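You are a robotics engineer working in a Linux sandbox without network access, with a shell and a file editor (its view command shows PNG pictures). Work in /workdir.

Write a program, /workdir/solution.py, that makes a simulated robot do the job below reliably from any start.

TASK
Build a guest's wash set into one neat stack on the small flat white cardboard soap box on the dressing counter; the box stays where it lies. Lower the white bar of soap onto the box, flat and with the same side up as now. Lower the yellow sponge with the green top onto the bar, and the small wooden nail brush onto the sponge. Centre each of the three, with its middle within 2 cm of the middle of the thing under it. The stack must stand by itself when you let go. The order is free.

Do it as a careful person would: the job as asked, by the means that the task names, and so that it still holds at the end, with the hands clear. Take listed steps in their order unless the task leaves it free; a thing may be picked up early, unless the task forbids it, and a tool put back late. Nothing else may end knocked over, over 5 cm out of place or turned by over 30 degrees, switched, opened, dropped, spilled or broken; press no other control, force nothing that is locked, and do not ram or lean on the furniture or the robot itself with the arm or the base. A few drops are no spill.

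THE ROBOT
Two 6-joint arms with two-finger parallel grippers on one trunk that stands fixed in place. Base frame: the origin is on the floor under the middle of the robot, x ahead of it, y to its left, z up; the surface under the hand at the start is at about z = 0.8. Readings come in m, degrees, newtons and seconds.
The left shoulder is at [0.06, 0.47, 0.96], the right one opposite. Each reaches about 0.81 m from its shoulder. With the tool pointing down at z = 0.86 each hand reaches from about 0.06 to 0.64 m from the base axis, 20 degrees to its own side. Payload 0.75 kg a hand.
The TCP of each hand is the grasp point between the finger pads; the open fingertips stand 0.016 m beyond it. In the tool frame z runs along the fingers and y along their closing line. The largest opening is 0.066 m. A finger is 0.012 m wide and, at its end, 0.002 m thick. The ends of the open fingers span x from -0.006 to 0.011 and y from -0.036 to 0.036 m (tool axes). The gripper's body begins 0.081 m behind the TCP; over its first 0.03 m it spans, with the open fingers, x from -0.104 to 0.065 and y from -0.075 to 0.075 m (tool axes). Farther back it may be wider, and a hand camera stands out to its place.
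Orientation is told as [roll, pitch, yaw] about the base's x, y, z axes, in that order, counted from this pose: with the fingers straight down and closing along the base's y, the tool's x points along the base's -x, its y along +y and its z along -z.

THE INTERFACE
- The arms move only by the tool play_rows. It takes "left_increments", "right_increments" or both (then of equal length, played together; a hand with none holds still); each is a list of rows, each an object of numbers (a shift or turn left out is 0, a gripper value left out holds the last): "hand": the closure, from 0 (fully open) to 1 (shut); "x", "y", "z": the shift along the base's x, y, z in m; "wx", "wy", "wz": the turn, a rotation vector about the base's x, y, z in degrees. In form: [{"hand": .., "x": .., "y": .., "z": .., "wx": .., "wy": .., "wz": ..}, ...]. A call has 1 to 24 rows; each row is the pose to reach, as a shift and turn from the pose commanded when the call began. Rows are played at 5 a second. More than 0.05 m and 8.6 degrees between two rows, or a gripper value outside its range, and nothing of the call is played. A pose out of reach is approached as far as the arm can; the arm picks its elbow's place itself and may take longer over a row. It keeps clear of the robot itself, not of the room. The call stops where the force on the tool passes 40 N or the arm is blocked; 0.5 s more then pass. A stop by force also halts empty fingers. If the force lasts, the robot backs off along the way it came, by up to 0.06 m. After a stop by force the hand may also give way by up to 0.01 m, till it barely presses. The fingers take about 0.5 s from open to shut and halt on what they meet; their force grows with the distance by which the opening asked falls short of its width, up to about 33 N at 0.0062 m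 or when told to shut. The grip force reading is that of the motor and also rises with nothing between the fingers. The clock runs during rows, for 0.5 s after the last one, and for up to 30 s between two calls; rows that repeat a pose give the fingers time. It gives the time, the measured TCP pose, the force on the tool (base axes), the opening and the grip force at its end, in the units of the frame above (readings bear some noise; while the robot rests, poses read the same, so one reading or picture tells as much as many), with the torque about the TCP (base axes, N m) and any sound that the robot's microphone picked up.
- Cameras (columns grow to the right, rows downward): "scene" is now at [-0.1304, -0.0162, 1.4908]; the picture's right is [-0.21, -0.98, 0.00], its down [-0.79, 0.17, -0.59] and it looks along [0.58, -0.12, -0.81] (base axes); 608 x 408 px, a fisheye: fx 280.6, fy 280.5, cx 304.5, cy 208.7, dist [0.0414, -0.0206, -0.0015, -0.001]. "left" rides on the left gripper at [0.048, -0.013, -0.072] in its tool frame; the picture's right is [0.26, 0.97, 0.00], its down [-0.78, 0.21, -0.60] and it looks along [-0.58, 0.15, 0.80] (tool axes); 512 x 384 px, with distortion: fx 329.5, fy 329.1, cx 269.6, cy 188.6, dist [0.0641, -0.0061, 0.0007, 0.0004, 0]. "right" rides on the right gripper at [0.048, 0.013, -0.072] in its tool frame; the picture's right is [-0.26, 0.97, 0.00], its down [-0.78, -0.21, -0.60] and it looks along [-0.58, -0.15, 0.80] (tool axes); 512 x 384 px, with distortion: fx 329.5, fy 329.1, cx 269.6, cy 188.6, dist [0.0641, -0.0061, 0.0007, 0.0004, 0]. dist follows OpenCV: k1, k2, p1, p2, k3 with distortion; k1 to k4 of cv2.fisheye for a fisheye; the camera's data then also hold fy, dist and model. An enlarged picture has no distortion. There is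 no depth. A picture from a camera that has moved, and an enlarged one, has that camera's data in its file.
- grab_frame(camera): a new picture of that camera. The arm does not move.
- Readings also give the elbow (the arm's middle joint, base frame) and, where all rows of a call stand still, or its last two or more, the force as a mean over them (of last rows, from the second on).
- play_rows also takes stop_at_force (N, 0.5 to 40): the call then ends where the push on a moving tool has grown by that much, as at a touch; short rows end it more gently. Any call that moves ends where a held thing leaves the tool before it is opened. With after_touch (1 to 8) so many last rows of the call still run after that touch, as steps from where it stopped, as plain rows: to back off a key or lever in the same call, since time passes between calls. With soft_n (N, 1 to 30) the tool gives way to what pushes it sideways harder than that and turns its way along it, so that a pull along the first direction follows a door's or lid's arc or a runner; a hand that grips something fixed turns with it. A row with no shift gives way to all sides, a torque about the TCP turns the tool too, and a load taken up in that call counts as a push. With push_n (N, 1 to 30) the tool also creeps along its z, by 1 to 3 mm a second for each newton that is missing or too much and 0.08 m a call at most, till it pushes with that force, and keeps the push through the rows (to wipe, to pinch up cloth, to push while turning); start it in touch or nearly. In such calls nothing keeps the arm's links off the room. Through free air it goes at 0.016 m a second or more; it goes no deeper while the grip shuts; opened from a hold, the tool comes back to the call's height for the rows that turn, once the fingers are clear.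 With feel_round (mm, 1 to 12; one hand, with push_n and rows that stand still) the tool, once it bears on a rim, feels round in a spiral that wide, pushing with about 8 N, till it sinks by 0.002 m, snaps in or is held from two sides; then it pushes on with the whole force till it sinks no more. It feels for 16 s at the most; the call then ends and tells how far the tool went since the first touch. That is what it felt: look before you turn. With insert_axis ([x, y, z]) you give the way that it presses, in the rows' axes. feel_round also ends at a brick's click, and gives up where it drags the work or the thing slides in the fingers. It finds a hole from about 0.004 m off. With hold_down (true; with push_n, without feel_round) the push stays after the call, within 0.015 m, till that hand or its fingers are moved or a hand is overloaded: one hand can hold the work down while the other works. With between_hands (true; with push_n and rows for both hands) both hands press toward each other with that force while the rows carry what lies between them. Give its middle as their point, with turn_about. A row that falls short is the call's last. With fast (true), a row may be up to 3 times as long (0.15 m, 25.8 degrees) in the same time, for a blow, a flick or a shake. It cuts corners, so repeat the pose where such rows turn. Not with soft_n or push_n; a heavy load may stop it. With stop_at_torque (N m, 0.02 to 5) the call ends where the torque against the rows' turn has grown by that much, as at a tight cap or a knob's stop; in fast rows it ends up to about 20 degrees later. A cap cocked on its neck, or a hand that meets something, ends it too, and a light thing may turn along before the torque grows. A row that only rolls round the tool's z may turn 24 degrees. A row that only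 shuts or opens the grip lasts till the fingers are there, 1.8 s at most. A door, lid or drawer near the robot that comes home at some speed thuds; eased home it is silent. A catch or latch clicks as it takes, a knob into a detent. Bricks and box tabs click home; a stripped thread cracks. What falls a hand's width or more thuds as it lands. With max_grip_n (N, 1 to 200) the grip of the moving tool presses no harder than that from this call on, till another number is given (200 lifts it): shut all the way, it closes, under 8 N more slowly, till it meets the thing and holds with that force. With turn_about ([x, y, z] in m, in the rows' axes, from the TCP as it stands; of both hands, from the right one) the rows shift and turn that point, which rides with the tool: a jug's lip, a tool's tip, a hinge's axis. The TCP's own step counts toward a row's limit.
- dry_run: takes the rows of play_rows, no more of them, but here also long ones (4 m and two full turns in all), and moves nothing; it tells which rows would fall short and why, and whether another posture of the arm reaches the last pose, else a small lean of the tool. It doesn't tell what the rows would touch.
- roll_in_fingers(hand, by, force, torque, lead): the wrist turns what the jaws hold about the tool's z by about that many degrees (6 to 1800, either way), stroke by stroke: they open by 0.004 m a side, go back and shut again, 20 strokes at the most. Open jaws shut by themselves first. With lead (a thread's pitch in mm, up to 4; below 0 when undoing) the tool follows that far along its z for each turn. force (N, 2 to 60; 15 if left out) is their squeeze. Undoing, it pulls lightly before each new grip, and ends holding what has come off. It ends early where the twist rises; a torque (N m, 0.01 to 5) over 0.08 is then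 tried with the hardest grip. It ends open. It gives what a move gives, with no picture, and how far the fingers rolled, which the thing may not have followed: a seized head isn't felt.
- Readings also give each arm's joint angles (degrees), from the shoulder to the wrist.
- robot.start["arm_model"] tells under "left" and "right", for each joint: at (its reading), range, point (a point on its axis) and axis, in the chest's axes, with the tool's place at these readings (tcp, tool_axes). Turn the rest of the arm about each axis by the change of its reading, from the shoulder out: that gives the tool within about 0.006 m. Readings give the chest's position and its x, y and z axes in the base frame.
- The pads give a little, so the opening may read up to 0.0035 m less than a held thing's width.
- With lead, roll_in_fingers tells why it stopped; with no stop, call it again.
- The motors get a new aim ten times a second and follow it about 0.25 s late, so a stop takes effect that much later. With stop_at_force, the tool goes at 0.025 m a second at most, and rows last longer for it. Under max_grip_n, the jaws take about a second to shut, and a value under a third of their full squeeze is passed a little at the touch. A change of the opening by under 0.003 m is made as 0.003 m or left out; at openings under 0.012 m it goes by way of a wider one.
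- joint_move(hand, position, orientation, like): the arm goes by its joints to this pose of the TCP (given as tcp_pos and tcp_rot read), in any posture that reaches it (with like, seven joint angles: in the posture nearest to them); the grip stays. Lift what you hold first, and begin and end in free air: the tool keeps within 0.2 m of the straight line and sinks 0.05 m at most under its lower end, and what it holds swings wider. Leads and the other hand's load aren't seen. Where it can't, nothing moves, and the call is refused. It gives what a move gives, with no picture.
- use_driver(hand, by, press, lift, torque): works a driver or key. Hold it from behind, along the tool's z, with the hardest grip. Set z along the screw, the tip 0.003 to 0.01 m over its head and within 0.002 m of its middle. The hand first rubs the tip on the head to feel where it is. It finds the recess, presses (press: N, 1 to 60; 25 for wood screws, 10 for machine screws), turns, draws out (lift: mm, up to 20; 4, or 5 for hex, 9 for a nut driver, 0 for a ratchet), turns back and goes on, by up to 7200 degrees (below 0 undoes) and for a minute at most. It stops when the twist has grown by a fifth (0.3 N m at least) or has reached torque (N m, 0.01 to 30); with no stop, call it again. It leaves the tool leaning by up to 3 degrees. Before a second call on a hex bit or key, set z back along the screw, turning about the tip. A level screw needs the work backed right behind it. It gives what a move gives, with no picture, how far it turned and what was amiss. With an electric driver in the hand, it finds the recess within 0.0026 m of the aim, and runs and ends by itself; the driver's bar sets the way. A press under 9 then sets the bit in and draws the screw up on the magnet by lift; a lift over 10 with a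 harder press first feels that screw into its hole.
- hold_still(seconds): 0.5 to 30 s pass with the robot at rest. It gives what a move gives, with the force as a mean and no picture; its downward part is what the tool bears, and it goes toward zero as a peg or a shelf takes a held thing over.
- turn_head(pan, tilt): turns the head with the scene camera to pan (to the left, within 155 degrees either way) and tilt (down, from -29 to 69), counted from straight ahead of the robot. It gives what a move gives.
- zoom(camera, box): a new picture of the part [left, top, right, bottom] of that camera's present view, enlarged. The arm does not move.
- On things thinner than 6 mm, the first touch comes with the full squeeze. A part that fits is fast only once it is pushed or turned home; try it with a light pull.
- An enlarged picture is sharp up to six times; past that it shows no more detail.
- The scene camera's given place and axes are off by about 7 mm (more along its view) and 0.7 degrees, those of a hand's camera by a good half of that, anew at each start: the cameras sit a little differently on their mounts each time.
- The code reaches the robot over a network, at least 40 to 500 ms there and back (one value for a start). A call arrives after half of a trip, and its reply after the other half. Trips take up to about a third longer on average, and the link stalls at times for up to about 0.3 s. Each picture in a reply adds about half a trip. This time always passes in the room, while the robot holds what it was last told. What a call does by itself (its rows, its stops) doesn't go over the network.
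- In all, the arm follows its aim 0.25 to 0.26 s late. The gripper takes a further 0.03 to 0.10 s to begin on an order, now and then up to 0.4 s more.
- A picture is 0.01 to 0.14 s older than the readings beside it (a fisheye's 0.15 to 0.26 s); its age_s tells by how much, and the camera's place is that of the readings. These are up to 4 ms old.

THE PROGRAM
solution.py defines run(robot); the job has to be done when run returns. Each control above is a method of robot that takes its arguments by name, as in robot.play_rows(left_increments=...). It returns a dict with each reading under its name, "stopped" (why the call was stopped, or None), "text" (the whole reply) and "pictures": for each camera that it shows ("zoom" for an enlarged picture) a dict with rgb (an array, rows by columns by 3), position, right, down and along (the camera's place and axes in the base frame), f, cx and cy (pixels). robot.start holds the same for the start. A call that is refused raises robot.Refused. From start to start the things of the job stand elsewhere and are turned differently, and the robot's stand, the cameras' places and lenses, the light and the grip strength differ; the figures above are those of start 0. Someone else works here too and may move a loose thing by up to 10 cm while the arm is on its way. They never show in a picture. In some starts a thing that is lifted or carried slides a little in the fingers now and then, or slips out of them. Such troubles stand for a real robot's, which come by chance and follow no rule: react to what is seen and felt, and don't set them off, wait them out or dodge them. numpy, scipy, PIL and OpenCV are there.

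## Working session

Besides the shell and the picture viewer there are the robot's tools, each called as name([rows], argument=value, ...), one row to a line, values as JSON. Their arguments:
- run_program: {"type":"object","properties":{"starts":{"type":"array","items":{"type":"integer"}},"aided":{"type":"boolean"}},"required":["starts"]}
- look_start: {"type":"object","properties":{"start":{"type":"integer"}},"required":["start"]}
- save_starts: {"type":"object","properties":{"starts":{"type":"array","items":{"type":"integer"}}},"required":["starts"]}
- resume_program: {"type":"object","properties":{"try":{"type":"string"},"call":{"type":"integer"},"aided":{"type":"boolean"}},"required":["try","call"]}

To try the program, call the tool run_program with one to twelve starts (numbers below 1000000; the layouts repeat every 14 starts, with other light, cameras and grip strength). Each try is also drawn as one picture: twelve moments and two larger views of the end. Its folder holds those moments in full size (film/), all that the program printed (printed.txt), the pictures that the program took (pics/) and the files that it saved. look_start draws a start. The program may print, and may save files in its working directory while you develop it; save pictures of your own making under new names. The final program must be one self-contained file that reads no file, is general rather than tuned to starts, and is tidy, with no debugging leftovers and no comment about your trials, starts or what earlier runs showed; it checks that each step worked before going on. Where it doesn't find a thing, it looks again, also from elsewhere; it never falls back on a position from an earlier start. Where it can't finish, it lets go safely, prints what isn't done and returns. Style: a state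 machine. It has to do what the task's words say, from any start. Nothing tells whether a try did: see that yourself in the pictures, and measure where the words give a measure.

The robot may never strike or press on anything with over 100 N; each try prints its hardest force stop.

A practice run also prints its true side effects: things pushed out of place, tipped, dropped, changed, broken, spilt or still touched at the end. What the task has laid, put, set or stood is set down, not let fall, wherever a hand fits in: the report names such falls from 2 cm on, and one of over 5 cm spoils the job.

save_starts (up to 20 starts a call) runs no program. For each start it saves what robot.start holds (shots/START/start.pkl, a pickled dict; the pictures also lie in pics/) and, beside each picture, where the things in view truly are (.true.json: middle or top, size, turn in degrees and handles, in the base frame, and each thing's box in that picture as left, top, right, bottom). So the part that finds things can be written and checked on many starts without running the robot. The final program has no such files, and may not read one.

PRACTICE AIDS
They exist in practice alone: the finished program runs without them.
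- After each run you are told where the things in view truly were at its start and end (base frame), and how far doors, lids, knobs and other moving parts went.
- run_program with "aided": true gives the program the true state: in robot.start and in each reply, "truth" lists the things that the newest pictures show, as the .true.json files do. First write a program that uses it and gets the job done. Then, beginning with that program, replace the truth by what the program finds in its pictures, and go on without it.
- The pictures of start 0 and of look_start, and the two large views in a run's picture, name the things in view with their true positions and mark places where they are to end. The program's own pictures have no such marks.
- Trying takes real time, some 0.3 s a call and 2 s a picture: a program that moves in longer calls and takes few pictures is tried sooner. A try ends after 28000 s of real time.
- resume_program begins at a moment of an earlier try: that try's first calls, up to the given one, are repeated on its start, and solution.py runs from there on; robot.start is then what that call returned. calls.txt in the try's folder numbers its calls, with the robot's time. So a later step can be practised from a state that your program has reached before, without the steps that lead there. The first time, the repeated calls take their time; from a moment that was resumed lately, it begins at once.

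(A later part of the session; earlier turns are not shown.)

```bash
cd /workdir; cat runs/004_start0/printed.txt | cut -c1-200 | head -52
```

```text
 l cmd [0.3  0.42 1.08] err [4.6 0.3 0.8] jerr [-0.45  1.22 -1.16  0.22  0.51 -0.54] F [12.8, -4.3, 5.4] w 0.0659 
 r cmd [ 0.17 -0.12  1.06] err [ 1.6  2.  -3.8] jerr [-0.    0.74 -0.28 -0.09 -0.14  1.12] F [9.4, 14.7, 1.6] w 0.0659 
 r cmd [ 0.17 -0.12  1.06] err [ 1.1 -0.6  1.2] jerr [ 0.33  0.66 -1.37 -0.86  1.38  1.18] F [-5.1, -6.4, -5.4] w 0.0659 
 r cmd [ 0.3  -0.15  1.  ] err [ 0.4  1.  -4.8] jerr [-0.09  0.89 -0.27  0.26  0.2  -0.13] F [10.8, 16.3, 2.2] w 0.0659 
 r cmd [ 0.3  -0.15  1.  ] err [ 0.4  0.6 -4.9] jerr [-0.09  0.88 -0.24  0.2   0.26 -0.13] F [8.8, 15.4, 2.5] w 0.0659 
 r cmd [ 0.3  -0.15  1.  ] err [ 1.   0.1 -4.8] jerr [-0.09  0.84 -0.21 -0.02  0.23 -0.19] F [5.4, 7.8, -2.0] w 0.0562 
 r cmd [ 0.3  -0.15  1.  ] err [ 1.4 -0.4 -4.6] jerr [-0.25  0.79 -0.18  0.12  0.23 -0.37] F [7.2, 8.7, 0.3] w 0.046 
 r cmd [ 0.3  -0.15  1.  ] err [ 1.4 -0.8 -4.4] jerr [-0.18  0.7  -0.1  -0.11  0.19 -0.36] F [7.6, 9.3, -0.4] w 0.0359 
 r cmd [ 0.3  -0.15  1.  ] err [ 0.7 -0.4 -4.1] jerr [-0.2   0.65 -0.08  0.18  0.19 -0.43] F [7.9, 10.5, 1.6] w 0.0261 
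 r cmd [ 0.3  -0.15  1.  ] err [ 1.1 -0.8 -3.9] jerr [-0.21  0.64 -0.11  0.04  0.25 -0.12] F [4.3, 6.0, -0.8] w 0.0 
 r cmd [ 0.3  -0.15  1.  ] err [ 1.  -0.7 -3.5] jerr [-0.22  0.58 -0.1   0.1   0.22 -0.14] F [1.8, 3.1, -2.5] w 0.0659 
 r cmd [0.344 0.008 0.96 ] err [-1.3 -2.9  1.2] jerr [-0.07 -1.    1.51  0.16 -0.64 -0.26] F [-9.9, -20.9, -3.1] w 0.0659 
 r cmd [0.344 0.008 0.92 ] err [-0.7 -1.3  3.9] jerr [-0.06 -1.02  1.09  0.16 -0.69 -0.19] F [3.5, 6.2, 5.8] w 0.0659 
 r cmd [0.344 0.008 0.89 ] err [-0.2 -0.1  5.7] jerr [-0.05 -0.98  0.7   0.15 -0.56 -0.17] F [3.5, 4.3, 6.4] w 0.0659 
 r cmd [0.344 0.008 0.865] err [-0.7 -1.2  4.9] jerr [-0.06 -1.25  1.37  0.11 -0.97 -0.17] F [3.0, 4.3, 6.0] w 0.0659 
fine r cmd [0.344 0.008 0.88 ] err [-2.1 -5.  -7.9] jerr [-0.02 -0.35  2.18 -0.15 -1.28  0.26] F [-5.3, -12.1, -2.8] w 0.0659 
fine r cmd [0.346 0.008 0.88 ] err [-3.5 -4.  -6.3] jerr [ 0.15 -0.44  2.01 -0.13 -1.05  0.17] F [-8.2, -15.2, -3.6] w 0.0659 
fine r cmd [0.348 0.008 0.88 ] err [-4.  -4.  -5.1] jerr [ 0.2  -0.74  2.34 -0.15 -1.29  0.23] F [-8.3, -15.5, -4.5] w 0.0659 
fine r cmd [0.35  0.008 0.88 ] err [-4.2 -3.6 -3.3] jerr [ 0.25 -0.89  2.29 -0.2  -1.2   0.25] F [-8.3, -15.6, -2.9] w 0.0659 
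fine r cmd [0.352 0.008 0.88 ] err [-3.6 -3.4 -1.7] jerr [ 0.2  -1.07  2.32 -0.19 -1.29  0.16] F [-9.5, -19.7, -2.6] w 0.0659 
fine r cmd [0.354 0.008 0.88 ] err [-3.4 -3.2  0.8] jerr [ 0.19 -1.32  2.3  -0.19 -1.24  0.19] F [-12.2, -21.4, -2.4] w 0.0659 
fine r cmd [0.356 0.008 0.88 ] err [-3.8 -2.8  1.7] jerr [ 0.23 -1.41  2.29 -0.15 -1.22  0.18] F [-11.3, -20.9, -1.8] w 0.0659 
fine r cmd [0.354 0.008 0.88 ] err [-1.7 -2.6  1.6] jerr [ 0.04 -1.14  1.81 -0.11 -1.07 -0.06] F [-9.6, -16.2, -0.1] w 0.0659 
fine r cmd [0.352 0.008 0.88 ] err [ 0.3 -2.5  1.6] jerr [-0.15 -0.91  1.39 -0.07 -0.93 -0.3 ] F [-1.7, -4.9, 1.3] w 0.0659 
fine r cmd [0.35  0.008 0.88 ] err [ 0.6 -1.6  1.3] jerr [-0.16 -0.63  0.91  0.04 -0.68 -0.3 ] F [3.5, 6.4, 3.7] w 0.0659 
fine r cmd [0.348 0.008 0.88 ] err [ 0.5 -1.3 -0.6] jerr [-0.14 -0.31  0.68  0.05 -0.56 -0.36] F [1.5, 0.7, 1.5] w 0.0659 
fine r cmd [0.346 0.008 0.88 ] err [ 0.2 -2.1 -3.1] jerr [-0.15 -0.18  0.92  0.03 -0.7  -0.27] F [5.6, 13.2, 3.7] w 0.0659 
fine r cmd [0.344 0.008 0.88 ] err [-0.6 -3.6 -7.3] jerr [-0.17  0.07  1.25  0.12 -0.78 -0.2 ] F [9.1, 15.5, 1.7] w 0.0659 
fine r cmd [0.342 0.008 0.88 ] err [ -0.9  -4.7 -10.2] jerr [-0.18  0.23  1.52  0.07 -0.9  -0.19] F [8.5, 17.1, 0.7] w 0.0659 
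fine r cmd [0.34  0.008 0.88 ] err [ -0.5  -4.8 -11.5] jerr [-0.24  0.43  1.39  0.13 -0.86 -0.25] F [9.3, 17.2, -0.7] w 0.0659 
fine r cmd [0.34  0.008 0.884] err [ -1.6  -5.4 -15.5] jerr [-0.15  0.66  1.74  0.06 -1.11 -0.1 ] F [1.5, 1.0, -6.3] w 0.0659 
fine r cmd [0.34  0.008 0.888] err [ -2.3  -6.1 -19.2] jerr [-0.11  0.83  2.15  0.03 -1.44  0.08] F [5.2, 9.1, -5.2] w 0.0659 
fine r cmd [0.34  0.008 0.892] err [ -2.7  -7.7 -21.3] jerr [-0.13  0.98  2.28  0.01 -1.17  0.12] F [-1.0, -1.4, -9.4] w 0.0659 
fine r cmd [0.34  0.008 0.896] err [ -2.1  -6.9 -20. ] jerr [-0.12  1.04  1.91 -0.06 -0.91  0.09] F [-2.0, -2.3, -8.8] w 0.0659 
fine r cmd [0.34  0.008 0.9  ] err [ -1.9  -6.9 -21.2] jerr [-0.12  1.16  1.92 -0.1  -0.95  0.13] F [-0.6, -2.5, -9.8] w 0.0659 
fine r cmd [0.34  0.008 0.896] err [ -1.5  -5.9 -16.4] jerr [-0.13  0.91  1.44 -0.02 -0.56 -0.07] F [2.1, 6.2, -4.3] w 0.0659 
fine r cmd [0.34  0.008 0.892] err [ -0.8  -4.  -12.2] jerr [-0.13  0.73  0.97  0.03 -0.47 -0.23] F [8.0, 16.7, -0.8] w 0.0659 
fine r cmd [0.34  0.008 0.888] err [ -1.4  -4.1 -11.3] jerr [-0.07  0.45  1.32 -0.   -0.75 -0.15] F [10.1, 19.2, 0.4] w 0.0659 
fine r cmd [0.34  0.008 0.884] err [-1.  -2.6 -7.5] jerr [-0.07  0.29  0.89  0.1  -0.55 -0.22] F [6.8, 14.3, 1.3] w 0.0659 
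fine r cmd [0.34  0.008 0.88 ] err [-1.5 -1.7 -4.6] jerr [ 0.01  0.03  0.8   0.13 -0.49 -0.14] F [6.5, 13.0, 1.8] w 0.0659 
fine r cmd [0.34  0.008 0.876] err [-1.6 -2.2 -3.2] jerr [ 0.   -0.27  1.1   0.08 -0.64 -0.22] F [6.0, 12.8, 2.5] w 0.0659 
fine r cmd [0.34  0.008 0.872] err [-1.1 -1.4  0.1] jerr [-0.02 -0.49  0.86  0.13 -0.49 -0.27] F [4.8, 10.1, 2.8] w 0.0659 
wait r cmd [0.34  0.008 0.872] err [-1.8 -2.  -0.5] jerr [ 0.04 -0.56  1.12  0.07 -0.56 -0.15] F [4.4, 6.5, 2.6] w 0.0659 
 r cmd [0.344 0.008 0.95 ] err [ -4.   -1.3 -19.9] jerr [ 0.32  1.4   1.19 -0.02 -0.53  0.12] F [-1.6, -2.3, -8.2] w 0.0659 
 r cmd [0.397 0.004 0.96 ] err [ -0.3  -0.3 -18.7] jerr [-0.12  1.66  0.27  0.39 -0.36 -0.5 ] F [12.5, 25.6, 0.3] w 0.0659 
 r cmd [0.42  0.004 0.92 ] err [-2.2 -0.2  5. ] jerr [ 0.02 -1.27  1.34  0.29 -1.02 -0.24] F [1.2, 2.3, 5.0] w 0.0659 
 r cmd [0.437 0.004 0.89 ] err [-2.2 -4.4  0.4] jerr [-0.16 -1.35  2.33  0.15 -1.14 -0.22] F [-10.1, -17.4, 1.2] w 0.0659 
 r cmd [0.449 0.004 0.87 ] err [-3.9 -5.5 -1.1] jerr [-0.09 -1.59  3.08  0.02 -1.41 -0.  ] F [-11.8, -19.5, 2.3] w 0.0659 
 r cmd [0.4 0.  1. ] err [ -0.6  -4.7 -21.3] jerr [-0.22  0.48  2.88 -0.01 -1.4   0.21] F [-1.4, -1.9, -8.6] w 0.0659 
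 r cmd [ 0.3  -0.42  1.08] err [2.  0.9 5.2] jerr [-0.6   0.69 -1.56  0.88  1.21 -0.53] F [5.6, 1.8, -2.4] w 0.0659 
 l cmd [0.364 0.212 1.   ] err [-2.2  4.3  1.7] jerr [-0.3  -0.84  0.79  0.07  0.12 -0.41] F [-11.2, 10.9, -3.9] w 0.0659 
 l cmd [0.364 0.212 0.94 ] err [-0.8 -0.1  6.4] jerr [ 0.08 -1.07  0.2   0.01 -0.06 -0.02] F [2.3, -0.6, 6.6] w 0.0659 
```

```bash
cd /workdir; cat > vw.py <<'EOF'
import cv2,numpy as np,pickle
def sheet(ims,cols,path,gamma=0.7,scale=1.0):
    h=max(i.shape[0] for i in ims); w=max(i.shape[1] for i in ims)
    rows=(len(ims)+cols-1)//cols
    S=np.zeros((rows*h,cols*w,3),'u1')
    for k,i in enumerate(ims):
        if i.ndim==2: i=np.dstack([i]*3)
        S[k//cols*h:k//cols*h+i.shape[0],k%cols*w:k%cols*w+i.shape[1]]=i
    S=(255*(S/255)**gamma).astype('u1')
    if scale!=1: S=cv2.resize(S,None,fx=scale,fy=scale,interpolation=cv2.INTER_AREA)
    cv2.imwrite(path,S[...,::-1])
EOF
python3 -c "
from vw import *
o=pickle.load(open('runs/004_start0/out.pkl','rb'))
g=lambda k:list(o[k][1]['pictures'].values())[0]['rgb']
sheet([g(k) for k in ['g0','g1','z1','z2']],2,'v/a.png',0.6)
sheet([g(k) for k in o if k[:4] in ('brus','soap','spon','box0')]+[g('f0.45')],4,'v/b.png',0.8,0.85)
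print(list(o))
for k in ('g0','g1'): print(o[k][0]['right_tcp_pos'],o[k][0]['right_tcp_rot'],{a:b for a,b in o[k][1]['pictures']['zoom'].items() if a!='rgb'})
"
```

```text
['g0', 'g1', 'f0.00', 'f0.15', 'f0.30', 'f0.45', 'f0.60', 'f1.00', 'brush0.960', 'brush0.920', 'brush0.890', 'brush0.865', 'soap0.960', 'soap0.920', 'soap0.890', 'soap0.870', 'z1', 'sponge0.940', 'sponge0.900', 'sponge0.880', 'sponge0.865', 'box0.960', 'box0.920', 'box0.890', 'z2', 'log']
[0.1716, -0.118, 1.0562] [-1.6, 45.1, -2.0] {'position': array([-1.2000e-01, -1.0000e-04,  1.5033e+00]), 'right': array([-2.e-04, -1.e+00,  0.e+00]), 'down': array([-7.073e-01,  2.000e-04, -7.069e-01]), 'along': array([ 7.069e-01, -2.000e-04, -7.073e-01]), 'f': 1306.8, 'cx': -2.6, 'cy': 193.7, 'age_s': 0.183}
[0.1711, -0.1206, 1.0612] [-44.6, -1.6, -89.6] {'position': array([-1.2000e-01, -1.0000e-04,  1.5033e+00]), 'right': array([-2.e-04, -1.e+00,  0.e+00]), 'down': array([-7.073e-01,  2.000e-04, -7.069e-01]), 'along': array([ 7.069e-01, -2.000e-04, -7.073e-01]), 'f': 1306.8, 'cx': -2.6, 'cy': 193.7, 'age_s': 0.187}
```

View /workdir/v/a.png

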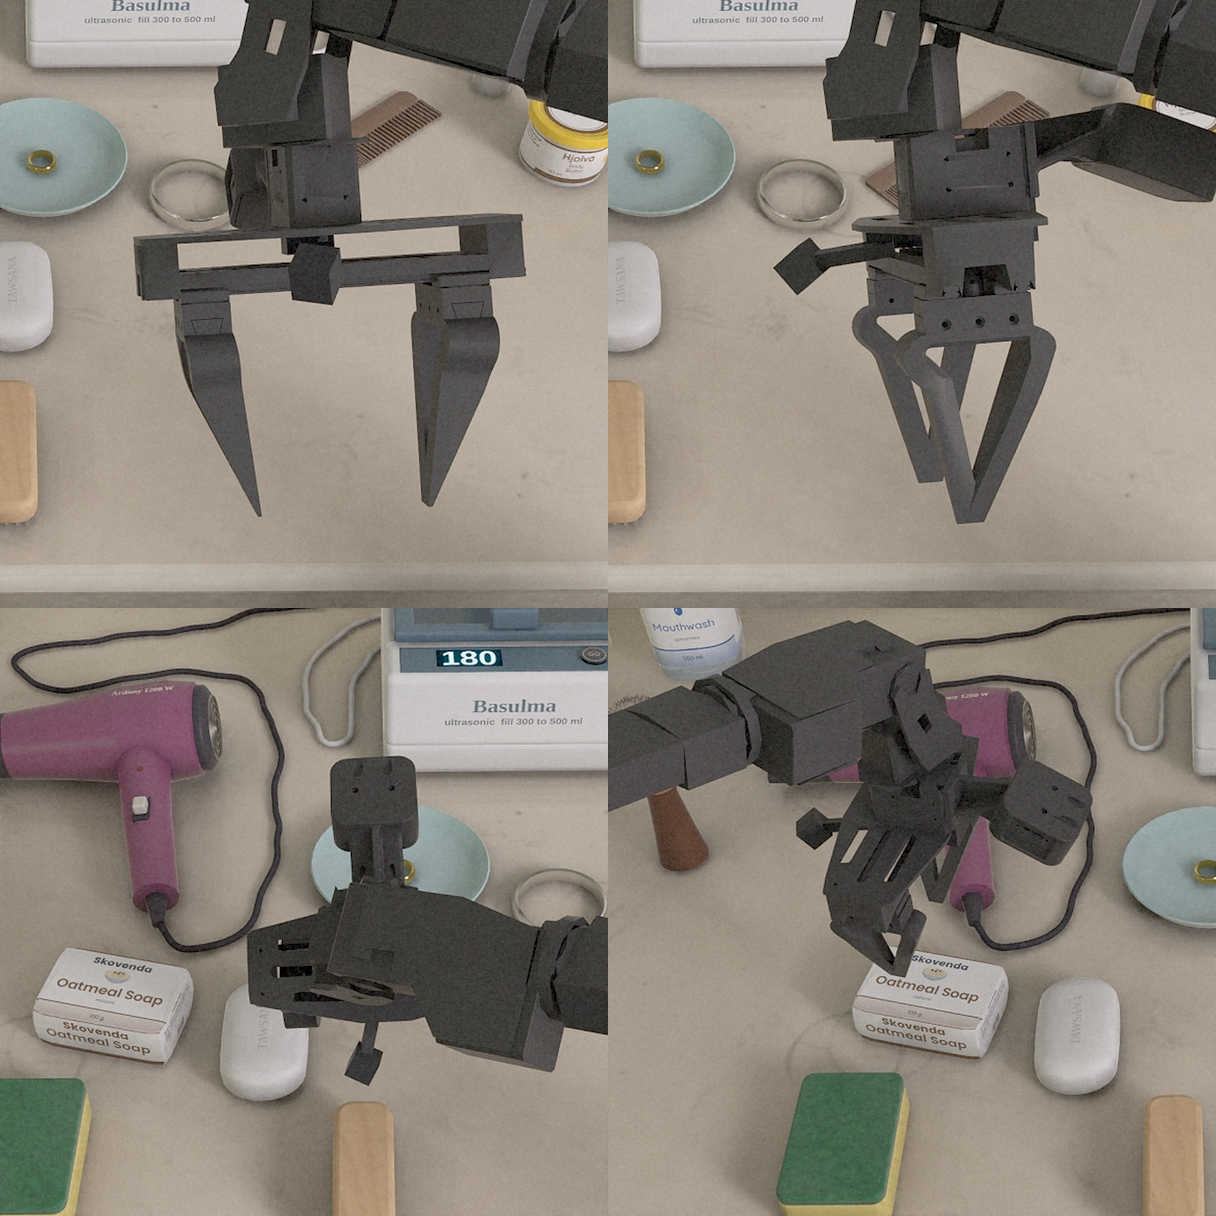

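View /workdir/v/b.png

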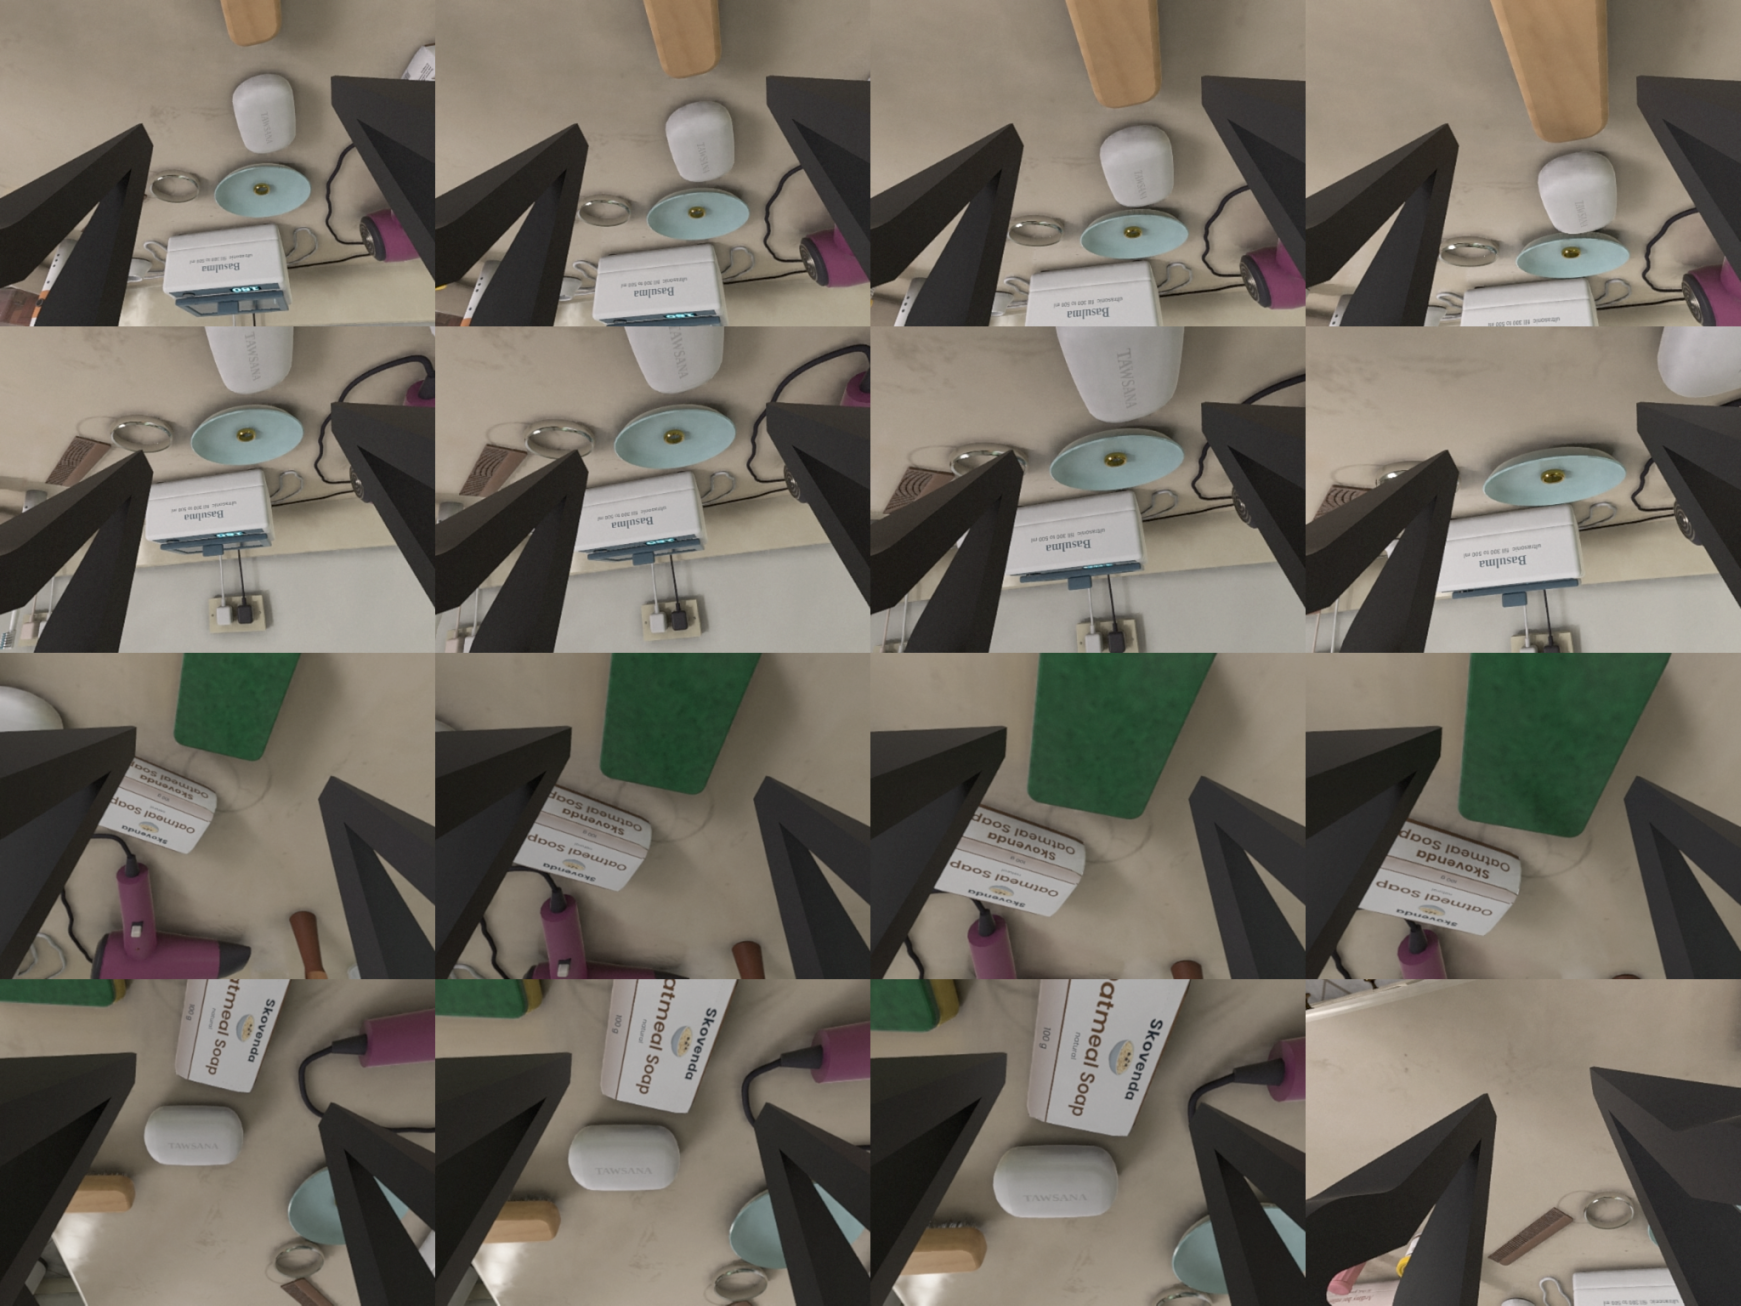

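```bash
cd /workdir; cat > lib1.py <<'EOF'
import numpy as np, pickle, cv2
from scipy.spatial.transform import Rotation as Rot
R0=np.diag([-1.,1,-1])
def rpy(r,p,y): return Rot.from_euler('xyz',[r,p,y],degrees=True).as_matrix()@R0
def att(yaw,lean): return rpy(0,lean,yaw)
SH={'left':np.array([0.06,0.47,0.96]),'right':np.array([0.06,-0.47,0.96])}
def wrap(a,per=360): return (a+per/2)%per-per/2
def reach(side,p,yaw,lean): return np.linalg.norm(p-0.1997*att(yaw,lean)[:,2]-SH[side])
def unwrap(side,p,yaw,lean):
    w=p-0.1997*att(yaw,lean)[:,2]-SH[side]; a=np.degrees(np.arctan2(w[1],w[0])); return a+wrap(yaw-a)
class Arm:
    def __init__(s,robot,side):
        s.r=robot; s.side=side; s.last=robot.start
        s.p,s.R=s.read(); s.yaw=0; s.lean=0
    def read(s,rep=None):
        rep=rep or s.last
        return np.array(rep[s.side+'_tcp_pos']), rpy(*rep[s.side+'_tcp_rot'])
    def play(s,poses,hand=None,**kw):
        while poses:
            rows=[]
            for p,R in poses[:18]:
                row=dict(zip('x y z wx wy wz'.split(),map(float,np.r_[p-s.p,Rot.from_matrix(R@s.R.T).as_rotvec(degrees=True)])))
                if hand is not None: row['hand']=hand
                rows.append(row)
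            s.last=rep=s.r.play_rows(**{s.side+'_increments':rows},**kw)
            if rep['stopped']:
                print('STOP',rep['stopped']); s.p,s.R=s.read(); return False
            s.p,s.R=poses[len(rows)-1]; poses=poses[18:]
        return True
    def go(s,p,yaw=None,lean=None,hand=None,step=0.025,hold=1,**kw):
        p=np.array(p,float); yaw=s.yaw if yaw is None else yaw; lean=s.lean if lean is None else lean
        yaw=unwrap(s.side,p,yaw,lean)
        w0=s.p-0.2*att(s.yaw,s.lean)[:,2]; w1=p-0.2*att(yaw,lean)[:,2]
        n=int(max(1,np.ceil((np.linalg.norm(w1-w0)+0.1*np.radians(abs(yaw-s.yaw)))/step),np.ceil(np.hypot(yaw-s.yaw,lean-s.lean)/7.5)))
        poses=[]
        for f in np.r_[np.arange(1,n+1)/n,[1]*hold]:
            R=att(s.yaw+f*(yaw-s.yaw),s.lean+f*(lean-s.lean)); q=w0+f*(w1-w0)+0.2*R[:,2]; q[2]=s.p[2]+f*(p[2]-s.p[2]); poses.append((q,R))
        ok=s.play(poses,hand,**kw)
        if ok: s.yaw,s.lean=yaw,lean
        else:
            y=np.degrees(np.arctan2(-s.R[0,1],s.R[1,1])); s.lean=np.degrees(np.arctan2(s.R[2,0],-s.R[2,2])); s.yaw=unwrap(s.side,s.p,y,s.lean)
        return ok
NAMES={'soap box':'box','bar of soap':'soap','sponge':'sponge','nail brush':'brush'}
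def truth(rep,T):
    t=rep.get('truth') or []
    if isinstance(t,dict): t=t.get('things',sum([v.get('things',[]) if isinstance(v,dict) else v for v in t.values() if not isinstance(v,float)],[]))
    for o in t:
        if o['name'] in NAMES:
            if 'corners' in o:
                c=np.array(o['corners']); d=c[0]-c[3]; yaw=np.degrees(np.arctan2(d[1],d[0]))
            else: yaw=o['yaw']
            T[NAMES[o['name']]]=(np.array(o['centre']),yaw)
    return dict(T)
EOF
cat > exp3.py <<'EOF'
def run(robot):
    A={s:Arm(robot,s) for s in SH}; T={}; out=[]
    truth(robot.start,T)
    def keep(tag,rep,side=None):
        out.append(dict(tag=tag,pic=list(rep['pictures'].values())[0],truth=truth(rep,T),side=side,read=A[side].last if side else None))
    def park(s): 
        A[s].go(np.r_[A[s].p[:2],max(A[s].p[2],0.96)]); A[s].go([0.30,SH[s][1]*0.9,1.04],None,0)
    robot.turn_head(pan=4,tilt=48)
    for s in A: park(s)
    keep('scene',robot.zoom(camera='scene',box=[185,130,425,290]))
    for s in A: keep('park',robot.grab_frame(camera=s),s)
    for name in ('box','soap','sponge','brush'):
        c,yaw=T[name]
        opts=[(max(0.565,reach(s,c+[0,0,0.07],yaw+f,l))+abs(l-20)*3e-4+(abs(wrap(unwrap(s,c,yaw+f,l)-np.degrees(np.arctan2(c[1]-SH[s][1],c[0]-SH[s][0]))))>160),s,yaw+f,l) for s in A for f in (0,180) for l in (0,10,20,30,35)]
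        _,s,y,l=min(opts); a=A[s]
        a.go([c[0],c[1],0.96],y,l)
        for z in (0.93,0.89,0.865):
            a.go([c[0],c[1],z],y,l); keep(name,robot.grab_frame(camera=s),s)
        print(name,s,y,l,round(reach(s,a.p,y,l),3))
        park(s)
    keep('scene',robot.zoom(camera='scene',box=[185,130,425,290]))
    pickle.dump(out,open('out.pkl','wb'))
EOF
cat lib1.py exp3.py > solution.py
```

```text
(no output)
```

run_program(starts=[3], aided=true)

```text
start 3: the program ran to its end; ended at 83 s after 50 calls; force stops 0; side effects: none; picture: runs/005_start3/film.png
truly, at the start (base frame, m): bar of soap middle [0.497, -0.085, 0.815], turned 0.0 degrees; soap box middle [0.433, 0.138, 0.817], turned -76.0 degrees; sponge middle [0.404, 0.03, 0.816]; nail brush middle [0.363, -0.12, 0.817], turned 0.0 degrees; silver bangle middle [0.585, -0.185, 0.806], turned -90.0 degrees; trinket dish middle [0.62, -0.07, 0.809], turned -90.0 degrees; comb middle [0.64, -0.315, 0.802], turned -52.0 degrees; wide counter drawer middle [0.491, -0.24, 0.685], slid to 0.0 (shut 0.0, open 0.41); lid middle [0.625, -0.475, 0.848], turned -80.0 degrees; toothbrush head middle [0.714, -0.445, 0.992], turned -90.0 degrees; cleaner start key middle [0.757, -0.22, 0.902], slid to -0.0 (shut 0.0, open 0.002); toothbrush button middle [0.7, -0.445, 0.904], slid to -0.0 (shut 0.0, open 0.002); body butter jar middle [0.625, -0.475, 0.825], turned -80.0 degrees; dryer switch middle [0.652, 0.121, 0.847], slid to -0.0 (shut 0.0, open 0.014)
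truly, at the end (base frame, m): bar of soap middle [0.497, -0.085, 0.815], turned 0.0 degrees; soap box middle [0.433, 0.138, 0.817], turned -76.0 degrees; sponge middle [0.404, 0.03, 0.816]; nail brush middle [0.371, -0.045, 0.817], turned 0.0 degrees; lid middle [0.625, -0.475, 0.848], turned -80.0 degrees; body butter jar middle [0.625, -0.475, 0.825], turned -80.0 degrees; powder brush middle [0.65, 0.34, 0.873], turned -90.0 degrees; toothbrush head middle [0.714, -0.445, 0.992], turned -90.0 degrees; pink hair roller middle [0.62, -0.6, 0.834], turned -90.0 degrees; toothbrush button middle [0.7, -0.445, 0.904], slid to -0.0 (shut 0.0, open 0.002); comb middle [0.64, -0.315, 0.802], turned -52.0 degrees; pink hair roller middle [0.605, -0.665, 0.834], turned -90.0 degrees; silver bangle middle [0.585, -0.185, 0.806], turned -90.0 degrees; wide counter drawer middle [0.491, -0.24, 0.685], slid to 0.0 (shut 0.0, open 0.41); electric toothbrush middle [0.715, -0.445, 0.884], turned -90.0 degrees
truly, parts that move: wide counter drawer slides from 0 (shut) to 410 (open) mm: 0 at the start, 0 to 0 on the way, 0 at the end; cleaner start key slides from 0 (shut) to 2 (open) mm: -0 at the start, -0 to -0 on the way, -0 at the end; toothbrush button slides from 0 (shut) to 2 (open) mm: -0 at the start, -0 to -0 on the way, -0 at the end; dryer switch slides from 0 (shut) to 14 (open) mm: -0 at the start, -0 to -0 on the way, -0 at the end; top middle drawer slides from 0 (shut) to 410 (open) mm: 0 at the start, 0 to 0 on the way, 0 at the end; jewelry cleaner lid turns from 0 (shut) to 104 (open) degrees: -0 at the start, -0 to -0 on the way, -0 at the end
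box left 104.0 20 0.454
soap right 180.0 20 0.541
sponge left 180.0 20 0.527
brush right 0.0 20 0.519
```

```bash
cd /workdir; python3 -c "
from vw import *
o=pickle.load(open('runs/005_start3/out.pkl','rb'))
sheet([e['pic']['rgb'] for e in o if e['tag'] not in('scene','park')],4,'v/b.png',0.9,0.8)
for e in o[3:]: print(e['tag'],e['truth'].get(e['tag']))
"
```

```text
box (array([0.433, 0.138, 0.817]), -76.0)
box (array([0.433, 0.138, 0.817]), -76.0)
box (array([0.433, 0.138, 0.817]), -76.0)
soap (array([ 0.497, -0.085,  0.815]), 0.0)
soap (array([ 0.497, -0.085,  0.815]), 0.0)
soap (array([ 0.497, -0.085,  0.815]), 0.0)
sponge (array([0.404, 0.03 , 0.816]), np.float64(0.0))
sponge (array([0.404, 0.03 , 0.816]), np.float64(0.0))
sponge (array([0.404, 0.03 , 0.816]), np.float64(0.0))
brush (array([ 0.363, -0.12 ,  0.817]), 0.0)
brush (array([ 0.369, -0.065,  0.817]), 1.0)
brush (array([ 0.371, -0.045,  0.817]), 0.0)
scene None
```

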